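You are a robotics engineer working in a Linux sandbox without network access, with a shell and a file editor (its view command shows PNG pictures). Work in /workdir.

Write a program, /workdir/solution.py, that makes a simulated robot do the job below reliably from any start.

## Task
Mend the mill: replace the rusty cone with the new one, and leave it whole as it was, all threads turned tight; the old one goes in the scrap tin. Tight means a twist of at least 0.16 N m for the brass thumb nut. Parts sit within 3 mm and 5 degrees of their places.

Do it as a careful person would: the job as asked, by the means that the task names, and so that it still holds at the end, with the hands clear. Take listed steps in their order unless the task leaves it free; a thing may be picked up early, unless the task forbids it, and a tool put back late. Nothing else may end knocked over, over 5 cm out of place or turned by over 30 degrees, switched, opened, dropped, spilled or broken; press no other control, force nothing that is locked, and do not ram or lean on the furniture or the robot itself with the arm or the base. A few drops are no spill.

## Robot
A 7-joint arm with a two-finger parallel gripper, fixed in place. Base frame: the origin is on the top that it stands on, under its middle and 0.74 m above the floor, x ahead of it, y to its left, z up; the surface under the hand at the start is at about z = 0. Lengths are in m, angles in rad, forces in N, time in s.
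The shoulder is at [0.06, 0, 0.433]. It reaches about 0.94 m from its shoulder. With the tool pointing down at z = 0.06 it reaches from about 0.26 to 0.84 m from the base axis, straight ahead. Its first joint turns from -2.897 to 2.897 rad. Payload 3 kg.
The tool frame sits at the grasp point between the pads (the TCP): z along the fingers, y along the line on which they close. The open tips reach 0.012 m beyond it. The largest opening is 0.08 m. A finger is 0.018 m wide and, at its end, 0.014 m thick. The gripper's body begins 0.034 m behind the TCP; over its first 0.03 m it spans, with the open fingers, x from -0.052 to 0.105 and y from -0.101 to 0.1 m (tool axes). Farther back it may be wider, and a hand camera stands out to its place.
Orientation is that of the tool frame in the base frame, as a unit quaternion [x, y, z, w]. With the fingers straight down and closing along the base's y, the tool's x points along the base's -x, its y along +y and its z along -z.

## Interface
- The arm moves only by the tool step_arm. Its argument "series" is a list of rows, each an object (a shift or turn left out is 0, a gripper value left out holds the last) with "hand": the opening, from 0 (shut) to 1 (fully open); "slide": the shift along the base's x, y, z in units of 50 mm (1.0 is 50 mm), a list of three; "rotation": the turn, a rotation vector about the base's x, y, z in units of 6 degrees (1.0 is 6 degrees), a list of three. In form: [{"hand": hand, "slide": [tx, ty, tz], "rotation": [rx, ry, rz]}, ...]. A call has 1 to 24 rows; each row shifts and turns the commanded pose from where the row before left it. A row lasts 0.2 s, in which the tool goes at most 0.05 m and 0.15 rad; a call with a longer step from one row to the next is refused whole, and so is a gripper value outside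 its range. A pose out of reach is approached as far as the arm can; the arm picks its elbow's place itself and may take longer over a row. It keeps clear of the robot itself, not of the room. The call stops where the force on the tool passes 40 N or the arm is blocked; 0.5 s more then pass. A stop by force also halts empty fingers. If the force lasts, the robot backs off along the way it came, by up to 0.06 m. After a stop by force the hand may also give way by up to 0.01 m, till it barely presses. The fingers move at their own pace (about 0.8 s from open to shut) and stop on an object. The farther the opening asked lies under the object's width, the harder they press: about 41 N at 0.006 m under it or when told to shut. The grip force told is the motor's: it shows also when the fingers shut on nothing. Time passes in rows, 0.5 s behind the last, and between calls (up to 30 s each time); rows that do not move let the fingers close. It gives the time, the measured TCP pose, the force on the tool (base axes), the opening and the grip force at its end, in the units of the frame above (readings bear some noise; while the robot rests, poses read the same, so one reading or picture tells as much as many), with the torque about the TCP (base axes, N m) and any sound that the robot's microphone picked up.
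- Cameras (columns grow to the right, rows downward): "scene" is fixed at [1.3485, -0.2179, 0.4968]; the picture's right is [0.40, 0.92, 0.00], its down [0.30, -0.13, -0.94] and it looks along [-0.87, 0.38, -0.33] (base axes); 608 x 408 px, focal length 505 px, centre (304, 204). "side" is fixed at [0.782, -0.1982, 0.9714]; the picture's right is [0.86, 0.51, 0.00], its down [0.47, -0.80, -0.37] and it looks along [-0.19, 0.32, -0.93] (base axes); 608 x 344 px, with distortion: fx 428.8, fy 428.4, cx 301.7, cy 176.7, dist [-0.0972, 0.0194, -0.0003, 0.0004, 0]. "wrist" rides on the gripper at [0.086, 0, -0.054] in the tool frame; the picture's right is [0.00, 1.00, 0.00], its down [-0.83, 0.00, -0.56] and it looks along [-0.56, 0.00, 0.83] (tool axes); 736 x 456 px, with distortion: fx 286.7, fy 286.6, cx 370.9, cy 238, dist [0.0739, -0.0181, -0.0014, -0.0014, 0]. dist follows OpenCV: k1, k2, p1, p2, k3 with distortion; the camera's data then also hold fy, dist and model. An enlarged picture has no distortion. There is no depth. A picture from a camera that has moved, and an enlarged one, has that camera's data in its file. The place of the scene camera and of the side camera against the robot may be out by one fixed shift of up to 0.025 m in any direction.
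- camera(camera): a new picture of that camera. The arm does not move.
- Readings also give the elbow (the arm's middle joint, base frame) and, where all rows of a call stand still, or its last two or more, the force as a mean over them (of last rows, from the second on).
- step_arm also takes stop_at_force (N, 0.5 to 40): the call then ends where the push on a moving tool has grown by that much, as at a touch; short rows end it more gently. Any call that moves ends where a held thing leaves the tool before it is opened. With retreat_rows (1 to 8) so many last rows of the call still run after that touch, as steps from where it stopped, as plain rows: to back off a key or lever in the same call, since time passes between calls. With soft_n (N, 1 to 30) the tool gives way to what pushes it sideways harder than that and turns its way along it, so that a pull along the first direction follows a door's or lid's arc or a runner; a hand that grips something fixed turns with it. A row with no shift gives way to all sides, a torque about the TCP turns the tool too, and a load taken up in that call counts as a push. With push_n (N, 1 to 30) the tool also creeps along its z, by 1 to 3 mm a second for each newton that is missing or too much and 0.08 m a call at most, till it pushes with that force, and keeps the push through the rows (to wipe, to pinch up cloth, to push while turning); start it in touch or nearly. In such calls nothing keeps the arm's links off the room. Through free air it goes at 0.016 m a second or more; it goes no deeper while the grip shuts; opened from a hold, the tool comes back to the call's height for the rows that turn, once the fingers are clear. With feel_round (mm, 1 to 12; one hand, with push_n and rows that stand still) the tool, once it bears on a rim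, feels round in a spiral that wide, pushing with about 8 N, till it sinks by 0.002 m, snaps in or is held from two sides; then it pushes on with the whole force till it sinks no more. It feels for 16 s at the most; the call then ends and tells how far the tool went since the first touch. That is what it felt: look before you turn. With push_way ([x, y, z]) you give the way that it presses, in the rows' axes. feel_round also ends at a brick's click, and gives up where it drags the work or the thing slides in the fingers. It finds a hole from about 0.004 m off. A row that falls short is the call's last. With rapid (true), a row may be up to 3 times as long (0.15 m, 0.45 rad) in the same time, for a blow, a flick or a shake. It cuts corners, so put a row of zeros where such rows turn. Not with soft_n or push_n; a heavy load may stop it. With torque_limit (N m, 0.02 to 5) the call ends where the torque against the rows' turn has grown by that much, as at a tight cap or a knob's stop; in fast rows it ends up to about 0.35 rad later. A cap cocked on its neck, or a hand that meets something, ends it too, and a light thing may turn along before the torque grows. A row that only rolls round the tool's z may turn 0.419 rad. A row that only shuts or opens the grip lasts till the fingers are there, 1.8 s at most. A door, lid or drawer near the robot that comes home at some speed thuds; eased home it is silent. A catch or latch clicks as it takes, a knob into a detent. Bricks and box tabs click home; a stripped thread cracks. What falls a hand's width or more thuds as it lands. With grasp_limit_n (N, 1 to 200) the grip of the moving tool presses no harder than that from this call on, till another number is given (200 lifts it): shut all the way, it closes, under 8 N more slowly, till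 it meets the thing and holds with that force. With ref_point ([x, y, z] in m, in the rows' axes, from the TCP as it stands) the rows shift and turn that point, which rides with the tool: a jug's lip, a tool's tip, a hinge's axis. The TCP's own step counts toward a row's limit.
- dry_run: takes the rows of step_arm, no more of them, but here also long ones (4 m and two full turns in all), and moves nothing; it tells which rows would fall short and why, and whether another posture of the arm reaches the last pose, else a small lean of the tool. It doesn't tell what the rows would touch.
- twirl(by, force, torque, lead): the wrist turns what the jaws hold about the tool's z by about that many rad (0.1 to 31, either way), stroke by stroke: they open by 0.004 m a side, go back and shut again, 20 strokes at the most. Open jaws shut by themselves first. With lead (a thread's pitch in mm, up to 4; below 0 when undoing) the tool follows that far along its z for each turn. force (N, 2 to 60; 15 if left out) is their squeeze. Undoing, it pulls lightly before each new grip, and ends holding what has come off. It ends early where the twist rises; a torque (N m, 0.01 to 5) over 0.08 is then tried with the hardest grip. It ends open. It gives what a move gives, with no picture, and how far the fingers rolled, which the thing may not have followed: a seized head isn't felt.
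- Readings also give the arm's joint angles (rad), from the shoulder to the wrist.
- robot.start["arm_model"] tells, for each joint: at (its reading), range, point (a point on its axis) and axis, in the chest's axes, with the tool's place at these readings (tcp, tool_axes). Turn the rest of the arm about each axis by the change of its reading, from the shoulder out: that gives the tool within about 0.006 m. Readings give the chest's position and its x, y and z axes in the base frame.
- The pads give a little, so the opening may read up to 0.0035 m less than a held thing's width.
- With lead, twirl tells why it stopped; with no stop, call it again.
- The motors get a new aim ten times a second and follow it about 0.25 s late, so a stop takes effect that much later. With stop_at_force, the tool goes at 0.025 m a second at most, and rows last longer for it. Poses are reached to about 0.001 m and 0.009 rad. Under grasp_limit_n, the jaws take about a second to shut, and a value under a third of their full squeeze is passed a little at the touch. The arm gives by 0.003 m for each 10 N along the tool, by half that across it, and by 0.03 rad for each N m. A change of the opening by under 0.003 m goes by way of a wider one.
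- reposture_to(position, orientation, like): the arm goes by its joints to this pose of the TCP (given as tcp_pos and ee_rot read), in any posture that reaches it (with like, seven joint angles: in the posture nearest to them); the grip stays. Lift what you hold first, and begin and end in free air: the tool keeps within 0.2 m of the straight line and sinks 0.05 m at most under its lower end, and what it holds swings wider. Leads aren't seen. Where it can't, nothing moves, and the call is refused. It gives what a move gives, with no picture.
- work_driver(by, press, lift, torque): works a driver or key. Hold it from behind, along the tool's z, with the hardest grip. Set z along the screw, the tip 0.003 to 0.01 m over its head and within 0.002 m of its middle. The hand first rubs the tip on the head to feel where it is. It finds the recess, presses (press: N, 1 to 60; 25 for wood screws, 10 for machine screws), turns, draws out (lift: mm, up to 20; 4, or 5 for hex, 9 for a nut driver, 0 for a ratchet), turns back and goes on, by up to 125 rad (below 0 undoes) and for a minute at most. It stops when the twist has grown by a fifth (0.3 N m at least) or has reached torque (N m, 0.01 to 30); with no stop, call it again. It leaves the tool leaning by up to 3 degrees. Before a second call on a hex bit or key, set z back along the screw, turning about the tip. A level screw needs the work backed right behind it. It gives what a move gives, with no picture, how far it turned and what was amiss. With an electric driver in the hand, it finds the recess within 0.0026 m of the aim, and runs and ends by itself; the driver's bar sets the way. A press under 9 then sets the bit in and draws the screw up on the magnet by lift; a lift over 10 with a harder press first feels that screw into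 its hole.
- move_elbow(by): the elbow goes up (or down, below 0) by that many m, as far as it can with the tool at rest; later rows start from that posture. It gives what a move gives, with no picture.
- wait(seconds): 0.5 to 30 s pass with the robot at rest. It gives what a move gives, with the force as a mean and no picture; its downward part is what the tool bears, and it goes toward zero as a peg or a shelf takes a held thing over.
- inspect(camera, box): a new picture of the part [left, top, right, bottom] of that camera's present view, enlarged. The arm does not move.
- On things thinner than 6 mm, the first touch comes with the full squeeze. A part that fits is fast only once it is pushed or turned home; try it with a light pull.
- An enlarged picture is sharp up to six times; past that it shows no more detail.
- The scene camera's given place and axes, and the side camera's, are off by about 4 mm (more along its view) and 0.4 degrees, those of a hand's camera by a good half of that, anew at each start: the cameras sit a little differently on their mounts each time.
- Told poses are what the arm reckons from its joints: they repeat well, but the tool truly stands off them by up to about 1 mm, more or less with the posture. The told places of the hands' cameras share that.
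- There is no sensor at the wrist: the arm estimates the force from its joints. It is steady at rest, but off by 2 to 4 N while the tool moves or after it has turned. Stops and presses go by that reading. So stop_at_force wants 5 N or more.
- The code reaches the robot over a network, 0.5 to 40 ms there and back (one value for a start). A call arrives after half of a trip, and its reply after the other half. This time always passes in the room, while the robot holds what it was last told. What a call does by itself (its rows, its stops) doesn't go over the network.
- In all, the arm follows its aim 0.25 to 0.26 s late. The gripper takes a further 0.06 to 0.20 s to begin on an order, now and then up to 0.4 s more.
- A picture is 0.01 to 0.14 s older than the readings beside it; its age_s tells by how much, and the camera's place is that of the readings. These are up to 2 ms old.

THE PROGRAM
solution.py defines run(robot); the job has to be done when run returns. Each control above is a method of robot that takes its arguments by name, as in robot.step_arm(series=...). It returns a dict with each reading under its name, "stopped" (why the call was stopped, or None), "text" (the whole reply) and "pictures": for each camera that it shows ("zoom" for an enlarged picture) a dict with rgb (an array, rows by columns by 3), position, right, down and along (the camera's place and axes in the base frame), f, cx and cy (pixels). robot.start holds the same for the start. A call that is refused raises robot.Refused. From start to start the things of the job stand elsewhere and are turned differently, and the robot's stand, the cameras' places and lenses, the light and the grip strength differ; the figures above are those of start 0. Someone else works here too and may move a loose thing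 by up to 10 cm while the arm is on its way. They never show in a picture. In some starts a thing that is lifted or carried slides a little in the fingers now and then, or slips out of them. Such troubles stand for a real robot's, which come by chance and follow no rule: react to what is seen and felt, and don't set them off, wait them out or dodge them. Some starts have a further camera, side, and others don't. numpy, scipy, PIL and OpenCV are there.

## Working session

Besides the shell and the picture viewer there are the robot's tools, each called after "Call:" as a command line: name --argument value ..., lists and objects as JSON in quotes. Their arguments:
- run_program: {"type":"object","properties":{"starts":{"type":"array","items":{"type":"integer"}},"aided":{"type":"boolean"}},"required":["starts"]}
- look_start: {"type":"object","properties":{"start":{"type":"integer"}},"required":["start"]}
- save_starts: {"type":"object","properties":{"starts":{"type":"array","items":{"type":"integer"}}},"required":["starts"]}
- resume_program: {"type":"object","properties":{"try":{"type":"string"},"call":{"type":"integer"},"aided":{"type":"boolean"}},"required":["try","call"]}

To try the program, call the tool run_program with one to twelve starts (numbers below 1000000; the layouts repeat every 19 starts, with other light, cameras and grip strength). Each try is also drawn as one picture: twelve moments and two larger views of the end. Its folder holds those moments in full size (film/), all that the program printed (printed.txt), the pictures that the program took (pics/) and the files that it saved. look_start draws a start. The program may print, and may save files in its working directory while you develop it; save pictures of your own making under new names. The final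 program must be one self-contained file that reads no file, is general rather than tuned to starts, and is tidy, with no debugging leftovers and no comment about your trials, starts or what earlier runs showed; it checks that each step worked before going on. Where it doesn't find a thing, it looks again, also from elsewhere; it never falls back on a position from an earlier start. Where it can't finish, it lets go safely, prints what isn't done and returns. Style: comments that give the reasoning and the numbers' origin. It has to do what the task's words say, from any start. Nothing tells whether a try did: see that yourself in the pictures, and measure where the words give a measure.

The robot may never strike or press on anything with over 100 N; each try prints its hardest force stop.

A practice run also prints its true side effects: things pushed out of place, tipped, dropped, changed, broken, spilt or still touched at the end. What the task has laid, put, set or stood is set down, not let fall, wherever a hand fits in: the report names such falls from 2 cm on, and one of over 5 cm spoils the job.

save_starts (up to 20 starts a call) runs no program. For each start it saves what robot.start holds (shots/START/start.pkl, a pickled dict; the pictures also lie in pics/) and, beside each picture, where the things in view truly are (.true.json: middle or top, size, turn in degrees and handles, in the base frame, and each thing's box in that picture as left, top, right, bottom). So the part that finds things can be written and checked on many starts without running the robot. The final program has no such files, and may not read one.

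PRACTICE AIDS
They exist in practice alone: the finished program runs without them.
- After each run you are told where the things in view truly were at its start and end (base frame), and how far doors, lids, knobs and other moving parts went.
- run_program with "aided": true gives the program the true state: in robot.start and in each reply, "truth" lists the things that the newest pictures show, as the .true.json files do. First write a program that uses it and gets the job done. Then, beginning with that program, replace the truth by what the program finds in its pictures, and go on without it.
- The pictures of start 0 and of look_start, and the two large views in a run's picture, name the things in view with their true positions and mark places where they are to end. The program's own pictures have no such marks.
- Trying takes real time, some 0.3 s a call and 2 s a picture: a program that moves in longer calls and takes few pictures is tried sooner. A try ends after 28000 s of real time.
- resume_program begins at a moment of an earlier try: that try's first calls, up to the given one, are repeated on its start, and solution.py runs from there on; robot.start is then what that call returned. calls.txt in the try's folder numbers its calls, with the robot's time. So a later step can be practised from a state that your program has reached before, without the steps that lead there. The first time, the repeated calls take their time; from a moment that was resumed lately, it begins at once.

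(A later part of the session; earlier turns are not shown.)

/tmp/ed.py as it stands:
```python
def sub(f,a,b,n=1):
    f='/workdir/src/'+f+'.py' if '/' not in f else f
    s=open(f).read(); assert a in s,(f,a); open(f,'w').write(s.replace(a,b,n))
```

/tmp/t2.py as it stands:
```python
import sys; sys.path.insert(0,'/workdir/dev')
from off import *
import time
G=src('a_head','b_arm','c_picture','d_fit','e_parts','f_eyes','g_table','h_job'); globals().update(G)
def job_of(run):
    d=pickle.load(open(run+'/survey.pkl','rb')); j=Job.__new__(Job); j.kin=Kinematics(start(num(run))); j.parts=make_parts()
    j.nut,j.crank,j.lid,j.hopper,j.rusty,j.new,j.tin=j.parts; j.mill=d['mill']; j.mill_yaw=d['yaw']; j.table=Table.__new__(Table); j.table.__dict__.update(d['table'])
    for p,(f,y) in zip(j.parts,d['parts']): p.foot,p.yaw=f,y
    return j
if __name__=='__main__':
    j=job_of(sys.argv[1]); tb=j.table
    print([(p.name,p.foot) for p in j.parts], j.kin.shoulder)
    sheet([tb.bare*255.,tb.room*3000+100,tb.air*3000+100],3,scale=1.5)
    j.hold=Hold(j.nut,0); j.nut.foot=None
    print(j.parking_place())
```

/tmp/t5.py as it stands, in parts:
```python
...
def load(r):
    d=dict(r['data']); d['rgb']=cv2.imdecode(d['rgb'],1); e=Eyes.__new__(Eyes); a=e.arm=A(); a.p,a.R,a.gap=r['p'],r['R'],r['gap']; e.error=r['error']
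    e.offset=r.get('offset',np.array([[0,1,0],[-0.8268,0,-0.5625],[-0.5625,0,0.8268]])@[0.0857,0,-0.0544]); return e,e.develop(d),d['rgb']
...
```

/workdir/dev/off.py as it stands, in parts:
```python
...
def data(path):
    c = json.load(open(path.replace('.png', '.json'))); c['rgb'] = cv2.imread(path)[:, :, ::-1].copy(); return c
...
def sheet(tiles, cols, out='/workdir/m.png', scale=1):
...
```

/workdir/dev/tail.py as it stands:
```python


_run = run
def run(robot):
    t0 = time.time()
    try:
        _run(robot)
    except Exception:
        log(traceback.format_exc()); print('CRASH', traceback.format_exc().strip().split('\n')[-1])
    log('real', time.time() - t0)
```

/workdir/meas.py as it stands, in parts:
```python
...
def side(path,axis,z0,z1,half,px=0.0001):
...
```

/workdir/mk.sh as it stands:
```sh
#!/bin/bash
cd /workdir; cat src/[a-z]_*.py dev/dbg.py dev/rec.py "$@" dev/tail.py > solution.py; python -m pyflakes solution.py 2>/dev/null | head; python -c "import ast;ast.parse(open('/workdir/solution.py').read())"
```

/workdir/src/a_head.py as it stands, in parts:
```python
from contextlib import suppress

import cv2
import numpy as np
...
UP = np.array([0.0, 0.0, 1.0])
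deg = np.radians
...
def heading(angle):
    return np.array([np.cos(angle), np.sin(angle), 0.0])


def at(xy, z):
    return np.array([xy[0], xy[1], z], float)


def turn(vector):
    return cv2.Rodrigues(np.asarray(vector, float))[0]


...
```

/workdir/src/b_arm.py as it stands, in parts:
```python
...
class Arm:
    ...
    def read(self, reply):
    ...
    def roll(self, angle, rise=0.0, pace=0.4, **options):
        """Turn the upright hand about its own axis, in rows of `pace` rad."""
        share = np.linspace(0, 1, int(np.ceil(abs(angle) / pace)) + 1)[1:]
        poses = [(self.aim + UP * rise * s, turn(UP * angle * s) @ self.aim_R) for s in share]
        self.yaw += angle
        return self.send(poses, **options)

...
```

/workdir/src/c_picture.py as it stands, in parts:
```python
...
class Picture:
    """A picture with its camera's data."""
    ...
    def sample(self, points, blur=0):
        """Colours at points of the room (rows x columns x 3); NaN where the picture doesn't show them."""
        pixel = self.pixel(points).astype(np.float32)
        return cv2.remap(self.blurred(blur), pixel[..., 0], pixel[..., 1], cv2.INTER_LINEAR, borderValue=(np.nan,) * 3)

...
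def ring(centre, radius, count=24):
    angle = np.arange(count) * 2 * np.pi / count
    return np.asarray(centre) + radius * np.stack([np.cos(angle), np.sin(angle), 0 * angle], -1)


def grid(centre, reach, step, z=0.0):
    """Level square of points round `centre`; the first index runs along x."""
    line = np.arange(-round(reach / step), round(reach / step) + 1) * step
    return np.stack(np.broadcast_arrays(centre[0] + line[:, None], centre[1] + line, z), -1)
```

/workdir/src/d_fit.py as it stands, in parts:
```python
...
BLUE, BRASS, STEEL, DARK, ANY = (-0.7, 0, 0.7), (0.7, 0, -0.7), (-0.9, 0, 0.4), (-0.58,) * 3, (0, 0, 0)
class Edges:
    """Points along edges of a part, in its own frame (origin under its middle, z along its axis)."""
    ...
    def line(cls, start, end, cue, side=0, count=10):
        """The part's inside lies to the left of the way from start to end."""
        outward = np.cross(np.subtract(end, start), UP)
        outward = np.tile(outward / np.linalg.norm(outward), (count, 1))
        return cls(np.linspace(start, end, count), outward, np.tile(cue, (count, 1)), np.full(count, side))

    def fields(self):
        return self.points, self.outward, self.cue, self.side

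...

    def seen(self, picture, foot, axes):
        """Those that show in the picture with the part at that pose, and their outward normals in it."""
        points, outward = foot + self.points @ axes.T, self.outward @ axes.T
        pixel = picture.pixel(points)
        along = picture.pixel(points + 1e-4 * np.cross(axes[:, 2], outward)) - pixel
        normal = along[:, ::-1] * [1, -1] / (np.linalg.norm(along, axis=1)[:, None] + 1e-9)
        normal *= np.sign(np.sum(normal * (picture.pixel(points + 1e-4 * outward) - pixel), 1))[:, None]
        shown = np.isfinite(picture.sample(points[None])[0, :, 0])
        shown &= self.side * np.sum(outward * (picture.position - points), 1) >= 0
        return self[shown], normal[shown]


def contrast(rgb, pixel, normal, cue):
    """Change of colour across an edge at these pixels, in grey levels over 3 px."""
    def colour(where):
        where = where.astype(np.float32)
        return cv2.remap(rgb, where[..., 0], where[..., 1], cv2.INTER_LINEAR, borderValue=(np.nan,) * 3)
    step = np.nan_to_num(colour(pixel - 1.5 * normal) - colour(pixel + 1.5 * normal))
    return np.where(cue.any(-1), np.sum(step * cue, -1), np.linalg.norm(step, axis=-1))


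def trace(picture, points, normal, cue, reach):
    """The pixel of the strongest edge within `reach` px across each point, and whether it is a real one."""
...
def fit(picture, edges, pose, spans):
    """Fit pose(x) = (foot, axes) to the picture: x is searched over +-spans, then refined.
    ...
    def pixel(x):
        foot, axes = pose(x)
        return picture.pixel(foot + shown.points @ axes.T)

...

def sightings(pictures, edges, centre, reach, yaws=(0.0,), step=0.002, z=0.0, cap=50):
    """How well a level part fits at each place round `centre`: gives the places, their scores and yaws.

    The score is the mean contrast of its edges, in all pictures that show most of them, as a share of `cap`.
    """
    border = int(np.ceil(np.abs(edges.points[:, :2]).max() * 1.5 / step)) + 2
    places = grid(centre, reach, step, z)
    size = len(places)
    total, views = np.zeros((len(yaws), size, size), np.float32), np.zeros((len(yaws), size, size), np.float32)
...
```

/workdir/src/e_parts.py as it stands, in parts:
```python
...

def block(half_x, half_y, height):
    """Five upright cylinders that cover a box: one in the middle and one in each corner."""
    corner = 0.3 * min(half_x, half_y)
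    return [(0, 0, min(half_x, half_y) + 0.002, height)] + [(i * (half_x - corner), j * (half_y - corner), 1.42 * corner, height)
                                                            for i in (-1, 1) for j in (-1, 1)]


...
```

Call:
run_program --starts '[32,34,35,46]' --aided true

```text
start 32: the program ran to its end; ended at 680 s after 366 calls; force stops 0; side effects: none; picture: runs/033_start32/film.png
truly, at the start (base frame, m): new cone middle [0.347, 0.303, 0.045], turned 107.0 degrees; brass hopper middle [0.198, 0.368, 0.117], turned 45.0 degrees; hopper lid middle [0.198, 0.368, 0.146], turned 45.0 degrees; mill crank middle [0.223, 0.393, 0.176], turned 45.0 degrees; brass thumb nut middle [0.198, 0.368, 0.182], turned 45.0 degrees; scrap top [0.334, 0.502, 0.004], turned 45.0 degrees
truly, at the end (base frame, m): new cone middle [0.198, 0.367, 0.128], turned 134.0 degrees; brass hopper middle [0.198, 0.368, 0.117], turned 46.0 degrees; hopper lid middle [0.198, 0.368, 0.146], turned 44.0 degrees; mill crank middle [0.222, 0.392, 0.176], turned 44.0 degrees; brass thumb nut middle [0.198, 0.368, 0.182], turned -138.0 degrees; rusty cone middle [0.322, 0.479, 0.049], turned 25.0 degrees; scrap top [0.334, 0.502, 0.004], turned 45.0 degrees; poppy mill leaflet middle [0.11, 0.568, 0.133], turned 38.0 degrees; scrap tin middle [0.334, 0.502, 0.015], turned 45.0 degrees
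The mill is mended, its nut is tight, and the rusty cone stands in the tin.

start 34: the program ran to its end; ended at 408 s after 237 calls; force stops 0; side effects: none; picture: runs/033_start34/film.png
truly, at the start (base frame, m): new cone middle [0.512, 0.266, 0.045], turned 125.0 degrees; brass hopper middle [0.375, 0.332, 0.117], turned 45.0 degrees; hopper lid middle [0.375, 0.332, 0.146], turned 45.0 degrees; mill crank middle [0.399, 0.357, 0.176], turned 45.0 degrees; brass thumb nut middle [0.375, 0.332, 0.182], turned 45.0 degrees; scrap top [0.547, 0.458, 0.004], turned -23.0 degrees
truly, at the end (base frame, m): new cone middle [0.512, 0.266, 0.045], turned 125.0 degrees; brass hopper middle [0.375, 0.332, 0.117], turned 45.0 degrees; hopper lid middle [0.5, 0.549, 0.027], turned 177.0 degrees; mill crank middle [0.609, 0.332, 0.019], turned -178.0 degrees; brass thumb nut middle [0.434, 0.182, 0.008], turned 150.0 degrees; rusty cone middle [0.375, 0.332, 0.128], turned 45.0 degrees; scrap top [0.548, 0.457, 0.004], turned -23.0 degrees
the lid slipped out of the fingers
looking for the lid
Stopped: the lid was not found in a pose in which it can be taken. Not done: taking off the nut, the crank, the lid and the hopper; putting the rusty cone in the tin; fitting the new cone, the hopper, the lid and the crank; screwing the nut on; tightening the nut.

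start 35: the program ran to its end; ended at 714 s after 395 calls; force stops 0; side effects: none; picture: runs/033_start35/film.png
truly, at the start (base frame, m): new cone middle [0.428, 0.548, 0.045], turned -124.0 degrees; brass hopper middle [0.375, 0.332, 0.117], turned 45.0 degrees; hopper lid middle [0.375, 0.332, 0.146], turned 45.0 degrees; mill crank middle [0.399, 0.357, 0.176], turned 45.0 degrees; brass thumb nut middle [0.375, 0.332, 0.182], turned 45.0 degrees; scrap top [0.551, 0.499, 0.004], turned -45.0 degrees
truly, at the end (base frame, m): new cone middle [0.375, 0.333, 0.128], turned -46.0 degrees; brass hopper middle [0.374, 0.332, 0.117], turned 51.0 degrees; hopper lid middle [0.374, 0.333, 0.146], turned 14.0 degrees; mill crank middle [0.4, 0.357, 0.176], turned 44.0 degrees; brass thumb nut middle [0.375, 0.332, 0.182], turned 107.0 degrees; rusty cone middle [0.552, 0.497, 0.049], turned -148.0 degrees; scrap top [0.551, 0.499, 0.004], turned -45.0 degrees; poppy mill leaflet middle [0.252, 0.628, 0.133], turned 56.0 degrees; scrap tin middle [0.551, 0.499, 0.015], turned -45.0 degrees
the lid slipped out of the fingers
looking for the lid
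The mill is mended, its nut is tight, and the rusty cone stands in the tin.

start 46: the program ran to its end; ended at 643 s after 367 calls; force stops 0; side effects: none; picture: runs/033_start46/film.png
truly, at the start (base frame, m): new cone middle [0.606, -0.322, 0.045], turned 109.0 degrees; brass hopper middle [0.403, -0.233, 0.117], turned -45.0 degrees; hopper lid middle [0.403, -0.233, 0.146], turned -45.0 degrees; mill crank middle [0.428, -0.258, 0.176], turned -45.0 degrees; brass thumb nut middle [0.403, -0.233, 0.182], turned -45.0 degrees; scrap top [0.616, -0.498, 0.004], turned -23.0 degrees
truly, at the end (base frame, m): new cone middle [0.403, -0.233, 0.128], turned 44.0 degrees; brass hopper middle [0.404, -0.234, 0.117], turned -44.0 degrees; hopper lid middle [0.403, -0.233, 0.146], turned -45.0 degrees; mill crank middle [0.428, -0.258, 0.176], turned -46.0 degrees; brass thumb nut middle [0.403, -0.233, 0.182], turned 14.0 degrees; rusty cone middle [0.614, -0.498, 0.049], turned -83.0 degrees; scrap top [0.616, -0.498, 0.004], turned -23.0 degrees; poppy mill leaflet middle [0.594, -0.103, 0.133], turned -43.0 degrees
The mill is mended, its nut is tight, and the rusty cone stands in the tin.
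```

```bash
cd /workdir && grep -B4 -A12 '^DROP' runs/033_start34/log.txt | tr -s ' ' | cut -c1-210; grep -B3 -A6 '^DROP' runs/033_start35/log.txt | tr -s ' ' | cut -c1-210;  python - <<'E'
import sys,glob; sys.path.insert(0,'/workdir/dev')
from off import *
fs=sorted(glob.glob('/workdir/runs/033_start34/pics/*_wrist.png'))
print(len(fs))
sheet([data(f)['rgb'] for f in fs[8:10]],2)
E
```

```text
pick lid -> True t 227.9 real 175
parking_place -> (array([0.5247, 0.6179, 0. ]), np.float64(3.6651914291880923)) t 227.9 real 177
 # hopper lid HELD [ 0.0001 -0.0006 0.0165] yaw 0 tilt 0 t 230.9
 # hopper lid SLID [ 0.0091 -0.0045 0.2148] by [ 0.0089 -0.0039 0.1983] yaw -5 tilt 21 t 236.4 tcp [0.4892 0.5519 0.2468] gap 0.0
DROP [0.4892 0.5519 0.2468] yaw 171.1 F [0.4, 3.3, -0.8] gap 0.0 q [ 0.6 0.7 0.4 1.6 -0.4 0.9 -1.9] t 236.4 stopped in row 24: the held thing left the tool; the command
 # hopper lid free [0.5 0.549 0.027] yaw 177 tilt 26 t 241.8
candidates lid -> [(array([0.5012, 0.5459, 0. ]), np.float64(0.0))] t 252.4 real 194
 best yaw lid [0.029 2.094]
 check lid moved [0. 0.] err [ 1.2 -3.1] yaw err 0.0 share 0.18
pick lid -> False t 260.4 real 198
candidates lid -> [(array([0.5012, 0.5459, 0. ]), np.float64(0.0))] t 274.3 real 206
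 best yaw lid [0.029 2.094]
 check lid moved [0. 0.] err [ 1.2 -3.1] yaw err 0.0 share 0.19
pick lid -> False t 281.9 real 211
candidates lid -> [(array([0.5097, 0.5459, 0. ]), np.float64(0.0))] t 298.7 real 222
 best yaw lid [0.045 0. ]
pick lid -> False t 316.5 real 230
pick lid -> True t 430.7 real 328
 best yaw lid [0.045 0.768]
 # hopper lid HELD [ 0.0016 -0.0068 0.1366] yaw -0 tilt 0 t 433.1
DROP [0.4201 0.1533 0.1486] yaw -29.7 F [0.8, -0.6, 0.8] gap 0.0 q [ 0.8 0.3 -0.3 2.7 0.4 0.2 0.7] t 433.1 stopped in row 9: the held thing left the tool; the commande
 # hopper lid free [0.415 0.148 0.012] yaw -30 tilt 0 t 435.0
candidates lid -> [(array([0.4141, 0.1473, 0. ]), np.float64(0.0))] t 448.3 real 340
 best yaw lid [0.03 2.618]
 check lid moved [0.5 1.5] err [-0.4 0.8] yaw err 0.0 share 1.00
 check lid moved [-0.2 0.3] err [-0.6 1.1] yaw err 0.0 share 1.00
pick lid -> True t 460.0 real 348
26
```

View /workdir/m.png

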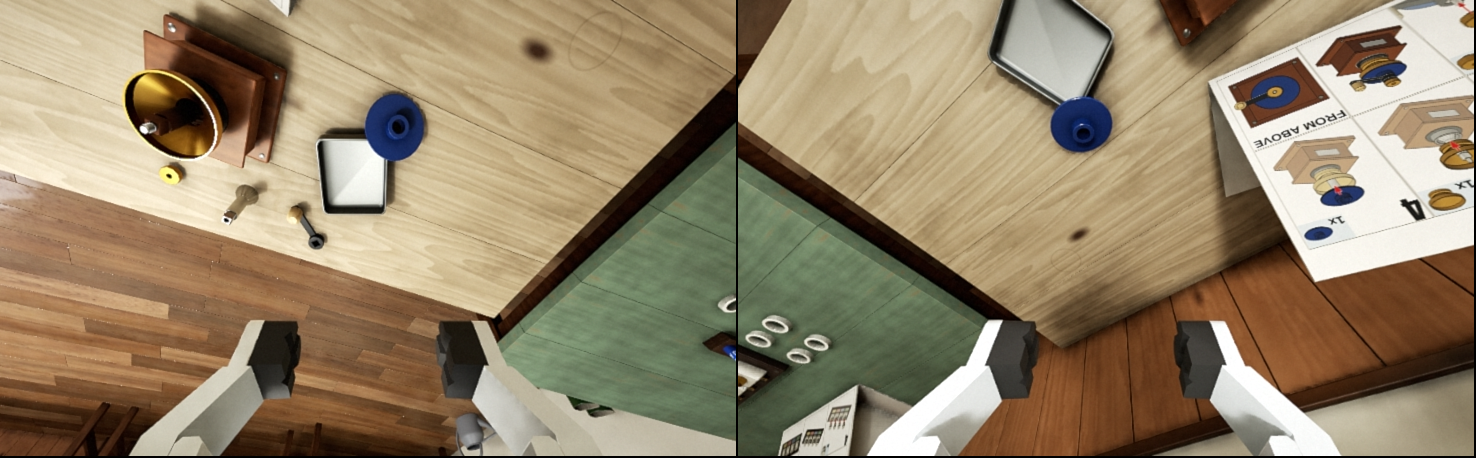

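```bash
cd /workdir && grep -n "set_down" runs/033_start46/log.txt | head -6; awk '{print}' runs/033_start46/calls.txt | sed -n '1p;150,156p' | cut -c1-100; cat > dev/e20.py <<'E'
def _run0(robot):
    r=robot.camera(camera='scene'); out={}
    for t in r['truth']:
        if 'box' in t and any(k in t['name'] for k in ('nut','crank','lid','hopper','cone')):
            l,tp,rt,b=t['box']; cx,cy=(l+rt)/2,(tp+b)/2; w=52; h=35
            x=int(np.clip(cx-w,0,608-2*w)); y=int(np.clip(cy-h,0,408-2*h))
            z=robot.inspect(camera='scene',box=[x,y,x+2*w,y+2*h])['pictures']['zoom']; out[t['name']]=(z,t)
    pickle.dump(out,open('side.pkl','wb'))
E
./mk.sh dev/e20.py; T=$(grep "set_down" runs/033_start46/log.txt | sed -n 5p | awk '{print $5}'); echo $T; grep -n " $T" runs/033_start46/calls.txt | head -3
```

```text
21:set_down   -> True t 169.2 real 134
27:set_down   -> True t 198.3 real 150
33:set_down   -> True t 224.6 real 176
39:set_down   -> True t 251.3 real 192
49:set_down   -> True t 285.3 real 219
1 0.0 s camera
150 262.1 s step_arm
151 262.8 s step_arm
152 263.6 s step_arm
153 264.2 s step_arm
154 264.9 s step_arm
155 266.1 s step_arm
156 268.4 s step_arm
285.3
164:164 285.3 s step_arm
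```

Call:
resume_program --try "runs/033_start46" --call 166 --aided true

```text
start 46: the program ran to its end; ended at 293 s after 1 calls; force stops 0; side effects: none; picture: runs/034_start46/film.png
truly, at the start (base frame, m): new cone middle [0.606, -0.322, 0.045], turned 109.0 degrees; brass hopper middle [0.403, -0.233, 0.117], turned -45.0 degrees; hopper lid middle [0.403, -0.233, 0.146], turned -45.0 degrees; mill crank middle [0.428, -0.258, 0.176], turned -45.0 degrees; brass thumb nut middle [0.403, -0.233, 0.182], turned -45.0 degrees; scrap top [0.616, -0.498, 0.004], turned -23.0 degrees
truly, at the end (base frame, m): new cone middle [0.606, -0.322, 0.045], turned 109.0 degrees; brass hopper middle [0.237, -0.293, 0.024], turned -59.0 degrees; hopper lid middle [0.433, -0.503, 0.012], turned -89.0 degrees; mill crank middle [0.463, -0.416, 0.019], turned -29.0 degrees; brass thumb nut middle [0.314, -0.354, 0.008], turned 121.0 degrees; rusty cone middle [0.614, -0.498, 0.049], turned -83.0 degrees; scrap top [0.616, -0.498, 0.004], turned -23.0 degrees; poppy mill leaflet middle [0.594, -0.103, 0.133], turned -43.0 degrees; scrap tin middle [0.616, -0.498, 0.015], turned -23.0 degrees
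```

```bash
cd /workdir && cat > /tmp/u4.py <<'E'
import sys; sys.path.insert(0,'/tmp')
from t2 import *
D=pickle.load(open('/workdir/runs/034_start46/side.pkl','rb')); tiles=[]
for n,(z,t) in D.items():
    pic=Picture(z); c=np.array(t['centre']); c[2]=t['foot_top_z'][0]
    if 'crank' in n: c=c+0.035*heading(deg(t['yaw']))
    r=pic.axes[:,0]; u=np.arange(-0.05,0.05,0.0004); v=np.arange(0.105,-0.02,-0.0004)
    P=c+u[None,:,None]*r+v[:,None,None]*UP
    im=np.nan_to_num(pic.sample(P)).astype(np.uint8).copy()
    for k in range(0,10): y=int((0.105-k*0.01)/0.0004); im[y,:12]=(255,0,0)
    for k in range(-4,5): x=int((0.05+k*0.01)/0.0004); im[-12:,x]=(255,0,0)
    tiles.append(im); print(n,t['size'],np.degrees(np.arcsin((pic.position-c)[2]/np.linalg.norm(pic.position-c))))
sheet(tiles,6)
E
python /tmp/u4.py
```

```text
Traceback (most recent call last):
  File "/tmp/u4.py", line 13, in <module>
    sheet(tiles,6)
    ~~~~~^^^^^^^^^
  File "/workdir/dev/off.py", line 26, in sheet
    h = max(t.shape[0] for t in tiles); w = max(t.shape[1] for t in tiles)
ValueError: max() iterable argument is empty
```

View /workdir/m.png

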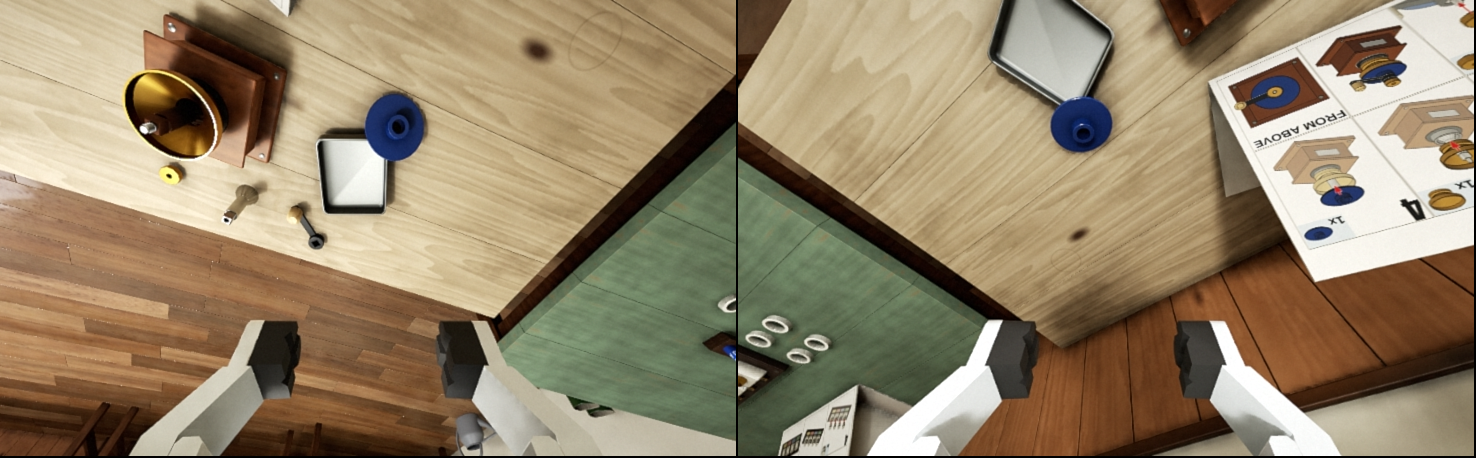

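```bash
cd /workdir && cat > dev/e20.py <<'E'
def _run0(robot):
    r=robot.camera(camera='scene'); out={}; pic=Picture(r['pictures']['scene'])
    for t in r['truth']:
        if 'centre' in t and any(k in t['name'] for k in ('nut','crank','lid','hopper','cone')):
            cx,cy=pic.pixel(np.array(t['centre'])); w=52; h=35; W,H=pic.size
            x=int(np.clip(cx-w,0,W-2*w)); y=int(np.clip(cy-h,0,H-2*h))
            z=robot.inspect(camera='scene',box=[x,y,x+2*w,y+2*h])['pictures']['zoom']; out[t['name']]=(z,t)
    pickle.dump(out,open('side.pkl','wb')); print([t['name'] for t in r['truth']])
E
./mk.sh dev/e20.py; sed -i 's/034_start46/035_start46/' /tmp/u4.py
```

```text
(no output)
```

Call:
resume_program --try "runs/033_start46" --call 166 --aided true

```text
start 46: the program ran to its end; ended at 293 s after 7 calls; force stops 0; side effects: none; picture: runs/035_start46/film.png
truly, at the start (base frame, m): new cone middle [0.606, -0.322, 0.045], turned 109.0 degrees; brass hopper middle [0.403, -0.233, 0.117], turned -45.0 degrees; hopper lid middle [0.403, -0.233, 0.146], turned -45.0 degrees; mill crank middle [0.428, -0.258, 0.176], turned -45.0 degrees; brass thumb nut middle [0.403, -0.233, 0.182], turned -45.0 degrees; scrap top [0.616, -0.498, 0.004], turned -23.0 degrees
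truly, at the end (base frame, m): new cone middle [0.606, -0.322, 0.045], turned 109.0 degrees; brass hopper middle [0.237, -0.293, 0.024], turned -59.0 degrees; hopper lid middle [0.433, -0.503, 0.012], turned -89.0 degrees; mill crank middle [0.463, -0.416, 0.019], turned -29.0 degrees; brass thumb nut middle [0.314, -0.354, 0.008], turned 121.0 degrees; rusty cone middle [0.614, -0.498, 0.049], turned -83.0 degrees; scrap top [0.616, -0.498, 0.004], turned -23.0 degrees; poppy mill leaflet middle [0.594, -0.103, 0.133], turned -43.0 degrees; scrap tin middle [0.616, -0.498, 0.015], turned -23.0 degrees
['new cone', 'brass hopper', 'hopper lid', 'mill crank', 'brass thumb nut', 'rusty cone', 'scrap', 'poppy mill leaflet', 'scrap tin']
```

```bash
cd /workdir && python /tmp/u4.py
```

```text
new cone [0.035, 0.035, 0.09] 30.784882657122274
brass hopper [0.086, 0.088, 0.047] 29.122550248357182
hopper lid [0.09, 0.092, 0.023] 34.970426271242545
mill crank [0.099, 0.03, 0.038] 33.322478446776415
brass thumb nut [0.029, 0.029, 0.016] 30.778792245016437
rusty cone [0.035, 0.035, 0.09] 34.98982549492288
```

View /workdir/m.png

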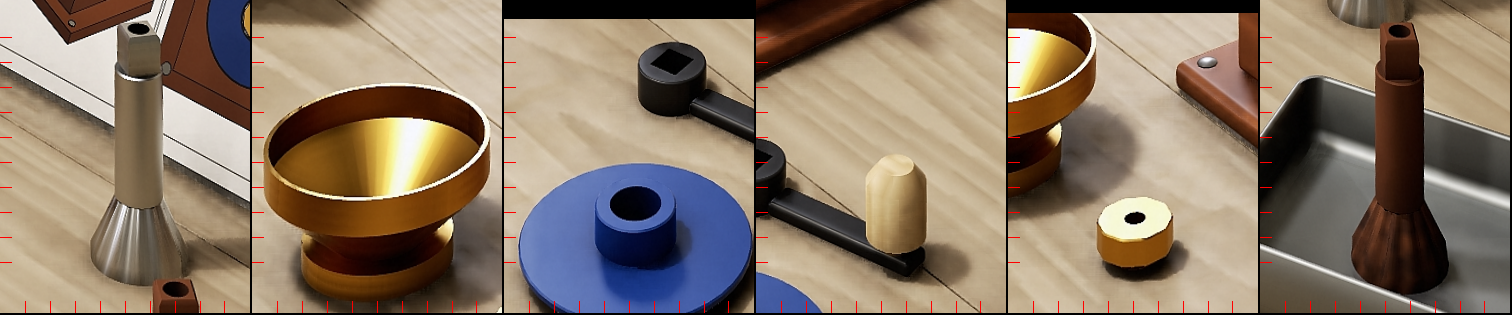

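```bash
cd /workdir && python - <<'E'
import sys; sys.path.insert(0,'/tmp')
from ed import sub
f='d_fit'
sub(f,'''    def seen(self, picture, foot, axes):''','''    def posed(self, shift, axes, eye):
        """The same edges, turned about the upright and shifted."""
        return Edges(shift + self.points @ axes.T, self.outward @ axes.T, self.cue, self.side)

    def seen(self, picture, foot, axes):''')
sub(f,'''def contrast(rgb,''','''class Shape:
    """A part as convex bodies, whose outline is known however it lies. `tilts`: the ways it comes to rest."""

    def __init__(self, cue, tilts, *bodies):
        self.cue, self.tilts, self.bodies, self.points = cue, tilts, bodies, np.vstack(bodies)

    def resting(self, axes):
        """The shift that lays it, so turned, on the ground with its middle over the origin."""
        points = self.points @ axes.T
        return -at(points.mean(0), points[:, 2].min())

    def posed(self, shift, axes, eye):
        """Its outline as seen from `eye`, a point every 5 mm."""
        view = np.linalg.svd((shift - eye)[None])[2]        # the line of sight and two directions across it

        def flat(points):
            local = (points - eye) @ view.T
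            return (local[:, 1:] / np.abs(local[:, :1])).astype(np.float32)

        bodies = [shift + body @ axes.T for body in self.bodies]
        loops = [body[cv2.convexHull(flat(body), returnPoints=False)[:, 0]] for body in bodies]
        found = []
        for loop in loops:
            sides = np.roll(loop, -1, 0) - loop
            ends = np.cumsum(np.r_[0, np.linalg.norm(np.cross(sides, view[0]), axis=1)])
            marks = np.arange(0.0025, ends[-1], 0.005)
            side = np.searchsorted(ends, marks) - 1
            points = loop[side] + sides[side] * ((marks - ends[side]) / np.diff(ends)[side])[:, None]
            normals = np.cross(sides[side], points - eye)
            normals *= np.sign(np.sum(normals * (points - loop.mean(0)), 1))[:, None] / np.linalg.norm(normals, axis=1)[:, None]
            others = [flat(other) for other in loops if other is not loop]
            found += [(point, normal) for point, normal, spot in zip(points, normals, flat(points + 0.001 * normals))
                      if all(cv2.pointPolygonTest(other, spot.tolist(), False) < 0 for other in others)]
        points, outward = np.array(found).transpose(1, 0, 2)
        outward = outward * [1, 1, 0] / np.linalg.norm(outward[:, :2], axis=1)[:, None]
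        return Edges(points, outward, np.tile(self.cue, (len(points), 1)), np.zeros(len(points)))


def contrast(rgb,''')
s=open('/workdir/src/d_fit.py').read(); s=s[:s.index('def sightings(')]
s+='''def refine(pictures, shape, foot, axes):
    """Fit a shape's whole pose to several pictures. Gives the share of its outline found, its foot and its axes."""
    middle, spread = shape.points.mean(0), np.array([0.003] * 3 + [0.1] * 3)
    for reach in (10, 8, 5, 3, 3):
        found, centre = [], foot + axes @ middle
        for picture in pictures:
            shown, normal = shape.posed(foot - centre, axes, picture.position - centre).seen(picture, centre, np.eye(3))
            if len(normal) > 8:
                found.append((picture, shown.points, normal, *trace(picture, centre + shown.points, normal, shown.cue, reach)))
        if len(found) < 2:
            return 0.0, foot, axes
        real = np.concatenate([view[-1] for view in found])

        def misses(x):
            return real * np.concatenate([np.sum((picture.pixel(centre + x[:3] + points @ turn(x[3:]).T) - pixel) * normal, 1)
                                          for picture, points, normal, pixel, _ in found])

        x = least_squares(lambda y: np.r_[misses(y), y / spread], np.zeros(6), loss="cauchy", f_scale=reach / 3, x_scale=spread).x
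        axes = turn(x[3:]) @ axes
        foot = centre + x[:3] - axes @ middle
    return np.mean(real & (np.abs(misses(x)) < 2)), foot, axes


def sightings(pictures, model, poses, centre, reach, step, cap, least=0.4, count=2):
    """The best separate places (foot, axes) within `reach` of `centre` for a model in one of the poses (shift, axes).

    The score is the mean contrast of its edges, in all pictures that show most of them, as a share of `cap`.
    """
    places, border = grid(centre, reach, step, centre[2]), int(0.11 / step)
    size = len(places)
    total, views = np.zeros((2, len(poses), size, size), np.float32)
    for picture in pictures:
        layers, toward = {}, (picture.position - places).astype(np.float32)
        for index, pose in enumerate(poses):
            edges, score, number = model.posed(*pose, picture.position - centre), 0, 0
            for point, outward, cue, side in zip(*edges.fields()):
                # Seen from straight above at an edge's own height, moving the part only shifts that edge.
                height = round(point[2] / step) * step
                if height not in layers:
                    layers[height] = picture.sample(grid(centre, (size // 2 + border) * step, step, centre[2] + height), 0.7)
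                (i, j), (k, m) = np.round(point[:2] / step + [-outward[:2], outward[:2]]).astype(int) + border
                change = layers[height][i:i + size, j:j + size] - layers[height][k:k + size, m:m + size]
                change = change @ cue.astype(np.float32) if cue.any() else np.linalg.norm(change, axis=-1)
                shown = np.isfinite(change)
                if side:
                    shown &= side * (toward @ outward.astype(np.float32)) > 0
                score, number = score + np.where(shown, np.clip(change / cap, -0.5, 1), 0), number + shown
            enough = number >= 0.6 * np.sum(1 - np.abs(edges.side) / 2)
            total[index] += np.where(enough, score / np.maximum(number, 1), 0)
            views[index] += enough
    scores = total / (views + 0.1)
    best, which = scores.max(0), scores.argmax(0)
    tops = sorted(map(tuple, np.argwhere((best == ndimage.maximum_filter(best, 9)) & (best > least))), key=lambda top: -best[top])
    return [(places[top] + poses[which[top]][0], poses[which[top]][1]) for top in tops[:count]]


def upright(turns):
    """Poses of a standing part, 10 degrees apart, of which `turns` look alike (0: all)."""
    return [(np.zeros(3), turn(UP * yaw)) for yaw in np.arange(36 // (turns or 36)) * deg(10)]


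def locate(pictures, shape, centre, reach):
    """The likeliest pose (foot, axes) of a part that may lean or lie, in a list; empty if none is likely."""
    found = []
    for tilt in shape.tilts:
        turned = [axes @ turn(deg(tilt)) for _, axes in upright(1)]
        for pose in sightings(pictures, shape, [(shape.resting(axes), axes) for axes in turned], centre, reach, 0.003, 30, 0.35):
            found.append(refine(pictures, shape, *pose))
    return [(foot, axes) for share, foot, axes in sorted(found, key=lambda fit: -fit[0])[:1] if share > 0.5]
'''
open('/workdir/src/d_fit.py','w').write(s)
sub('a_head','''def at(xy, z):''','''def yaw_of(axes):
    return np.arctan2(axes[1, 0], axes[0, 0])


def at(xy, z):''')
sub('e_parts','''def block(half_x''','''def drum(*profile, x=0.0):
    """A convex body of revolution through the points (height, radius)."""
    return np.vstack([ring((x, 0, height), radius) for height, radius in profile])


def tipped(*angles):
    return [(0, angle, 0) for angle in angles]


# A fallen part lies on its side or its back, or leans on something at about the smaller of these angles.
NUT_SHAPE = Shape(BRASS, tipped(25, 90, 180), drum((0, 0.009), (0.004, 0.009)), drum((0.004, 0.0146), (0.016, 0.0146)))
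CRANK_SHAPE = Shape(DARK, tipped(-20, 20, 165) + [(angle, 0, 0) for angle in (-90, -30, 30, 90)],
                    drum((0, 0.015), (0.016, 0.015)), np.array(list(product((0, 0.08), (-0.0065, 0.0065), (0, 0.005)))),
                    drum((0.008, 0.012), (0.03, 0.012), (0.038, 0.006), x=0.072))
LID_SHAPE = Shape(BLUE, tipped(12, 26, 42), drum((0, 0.041), (0.005, 0.046), (0.008, 0.046)), drum((0.008, 0.015), (0.023, 0.015)))
HOPPER_SHAPE = Shape(BRASS, tipped(11, 28, 47, 66), drum((0, 0.03), (0.01, 0.03)), drum((0.012, 0.02), (0.032, 0.044), (0.047, 0.044)))
CONE_SHAPE = Shape(ANY, tipped(20, 70, 82, 97), drum((0, 0.0177), (0.003, 0.0177), (0.026, 0.0092)),
                   drum((0.026, 0.0092), (0.074, 0.0092)), drum((0.074, 0.0075), (0.09, 0.0075)))


def block(half_x''')
sub('a_head','from contextlib import suppress\n','from contextlib import suppress\nfrom itertools import product\n')
E
cat > /tmp/u5.py <<'E'
import sys; sys.path.insert(0,'/tmp')
from t2 import *
SH={'brass thumb nut':NUT_SHAPE,'mill crank':CRANK_SHAPE,'hopper lid':LID_SHAPE,'brass hopper':HOPPER_SHAPE,'new cone':CONE_SHAPE,'rusty cone':CONE_SHAPE}
def over(pic,shape,foot,axes,half=110,col=(0,255,0),scale=1):
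    im=np.nan_to_num(pic.rgb).astype(np.uint8).copy(); E=shape.posed(np.zeros(3),axes,pic.position-foot)
    sh,n=E.seen(pic,foot,np.eye(3))
    for u,v in zip(pic.pixel(foot+sh.points),n): cv2.line(im,tuple(np.round(u).astype(int)),tuple(np.round(u+3*v).astype(int)),col,1)
    c=pic.pixel(foot+axes@shape.points.mean(0)).astype(int); x,y=np.clip(c-half,0,pic.size-2*half)
    return im[y:y+2*half,x:x+2*half]
if __name__=='__main__':
    D=pickle.load(open('/workdir/runs/035_start46/side.pkl','rb')); tiles=[]
    for n,(z,t) in D.items():
        pic=Picture(z); c=np.array(t['centre']); c[2]=t['foot_top_z'][0]; A=turn(UP*deg(t['yaw']))
        if 'crank' in n: c=c-0.0345*A[:,0]
        S=SH[n]; E=S.posed(np.zeros(3),A,pic.position-c); r,d=pic.axes[:,0],pic.axes[:,1]
        x,sh=fit(pic,E,lambda x:(c+x[0]*r+x[1]*d,np.eye(3)),[0.02,0.02]); print(n,x,sh)
        tiles.append(over(pic,S,c+x[0]*r+x[1]*d,A,125))
    sheet(tiles,6)
E
python /tmp/u5.py
```

```text
new cone [ 0.005  -0.0011] 0.5869565217391305
brass hopper [-0.0002 -0.0014] 0.7962962962962963
hopper lid [ 0.0021 -0.0015] 0.7021276595744681
mill crank [ 0.0042 -0.0014] 0.6274509803921569
brass thumb nut [ 0.0004 -0.0027] 0.6363636363636364
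rusty cone [0.0053 0.    ] 0.4666666666666667
```

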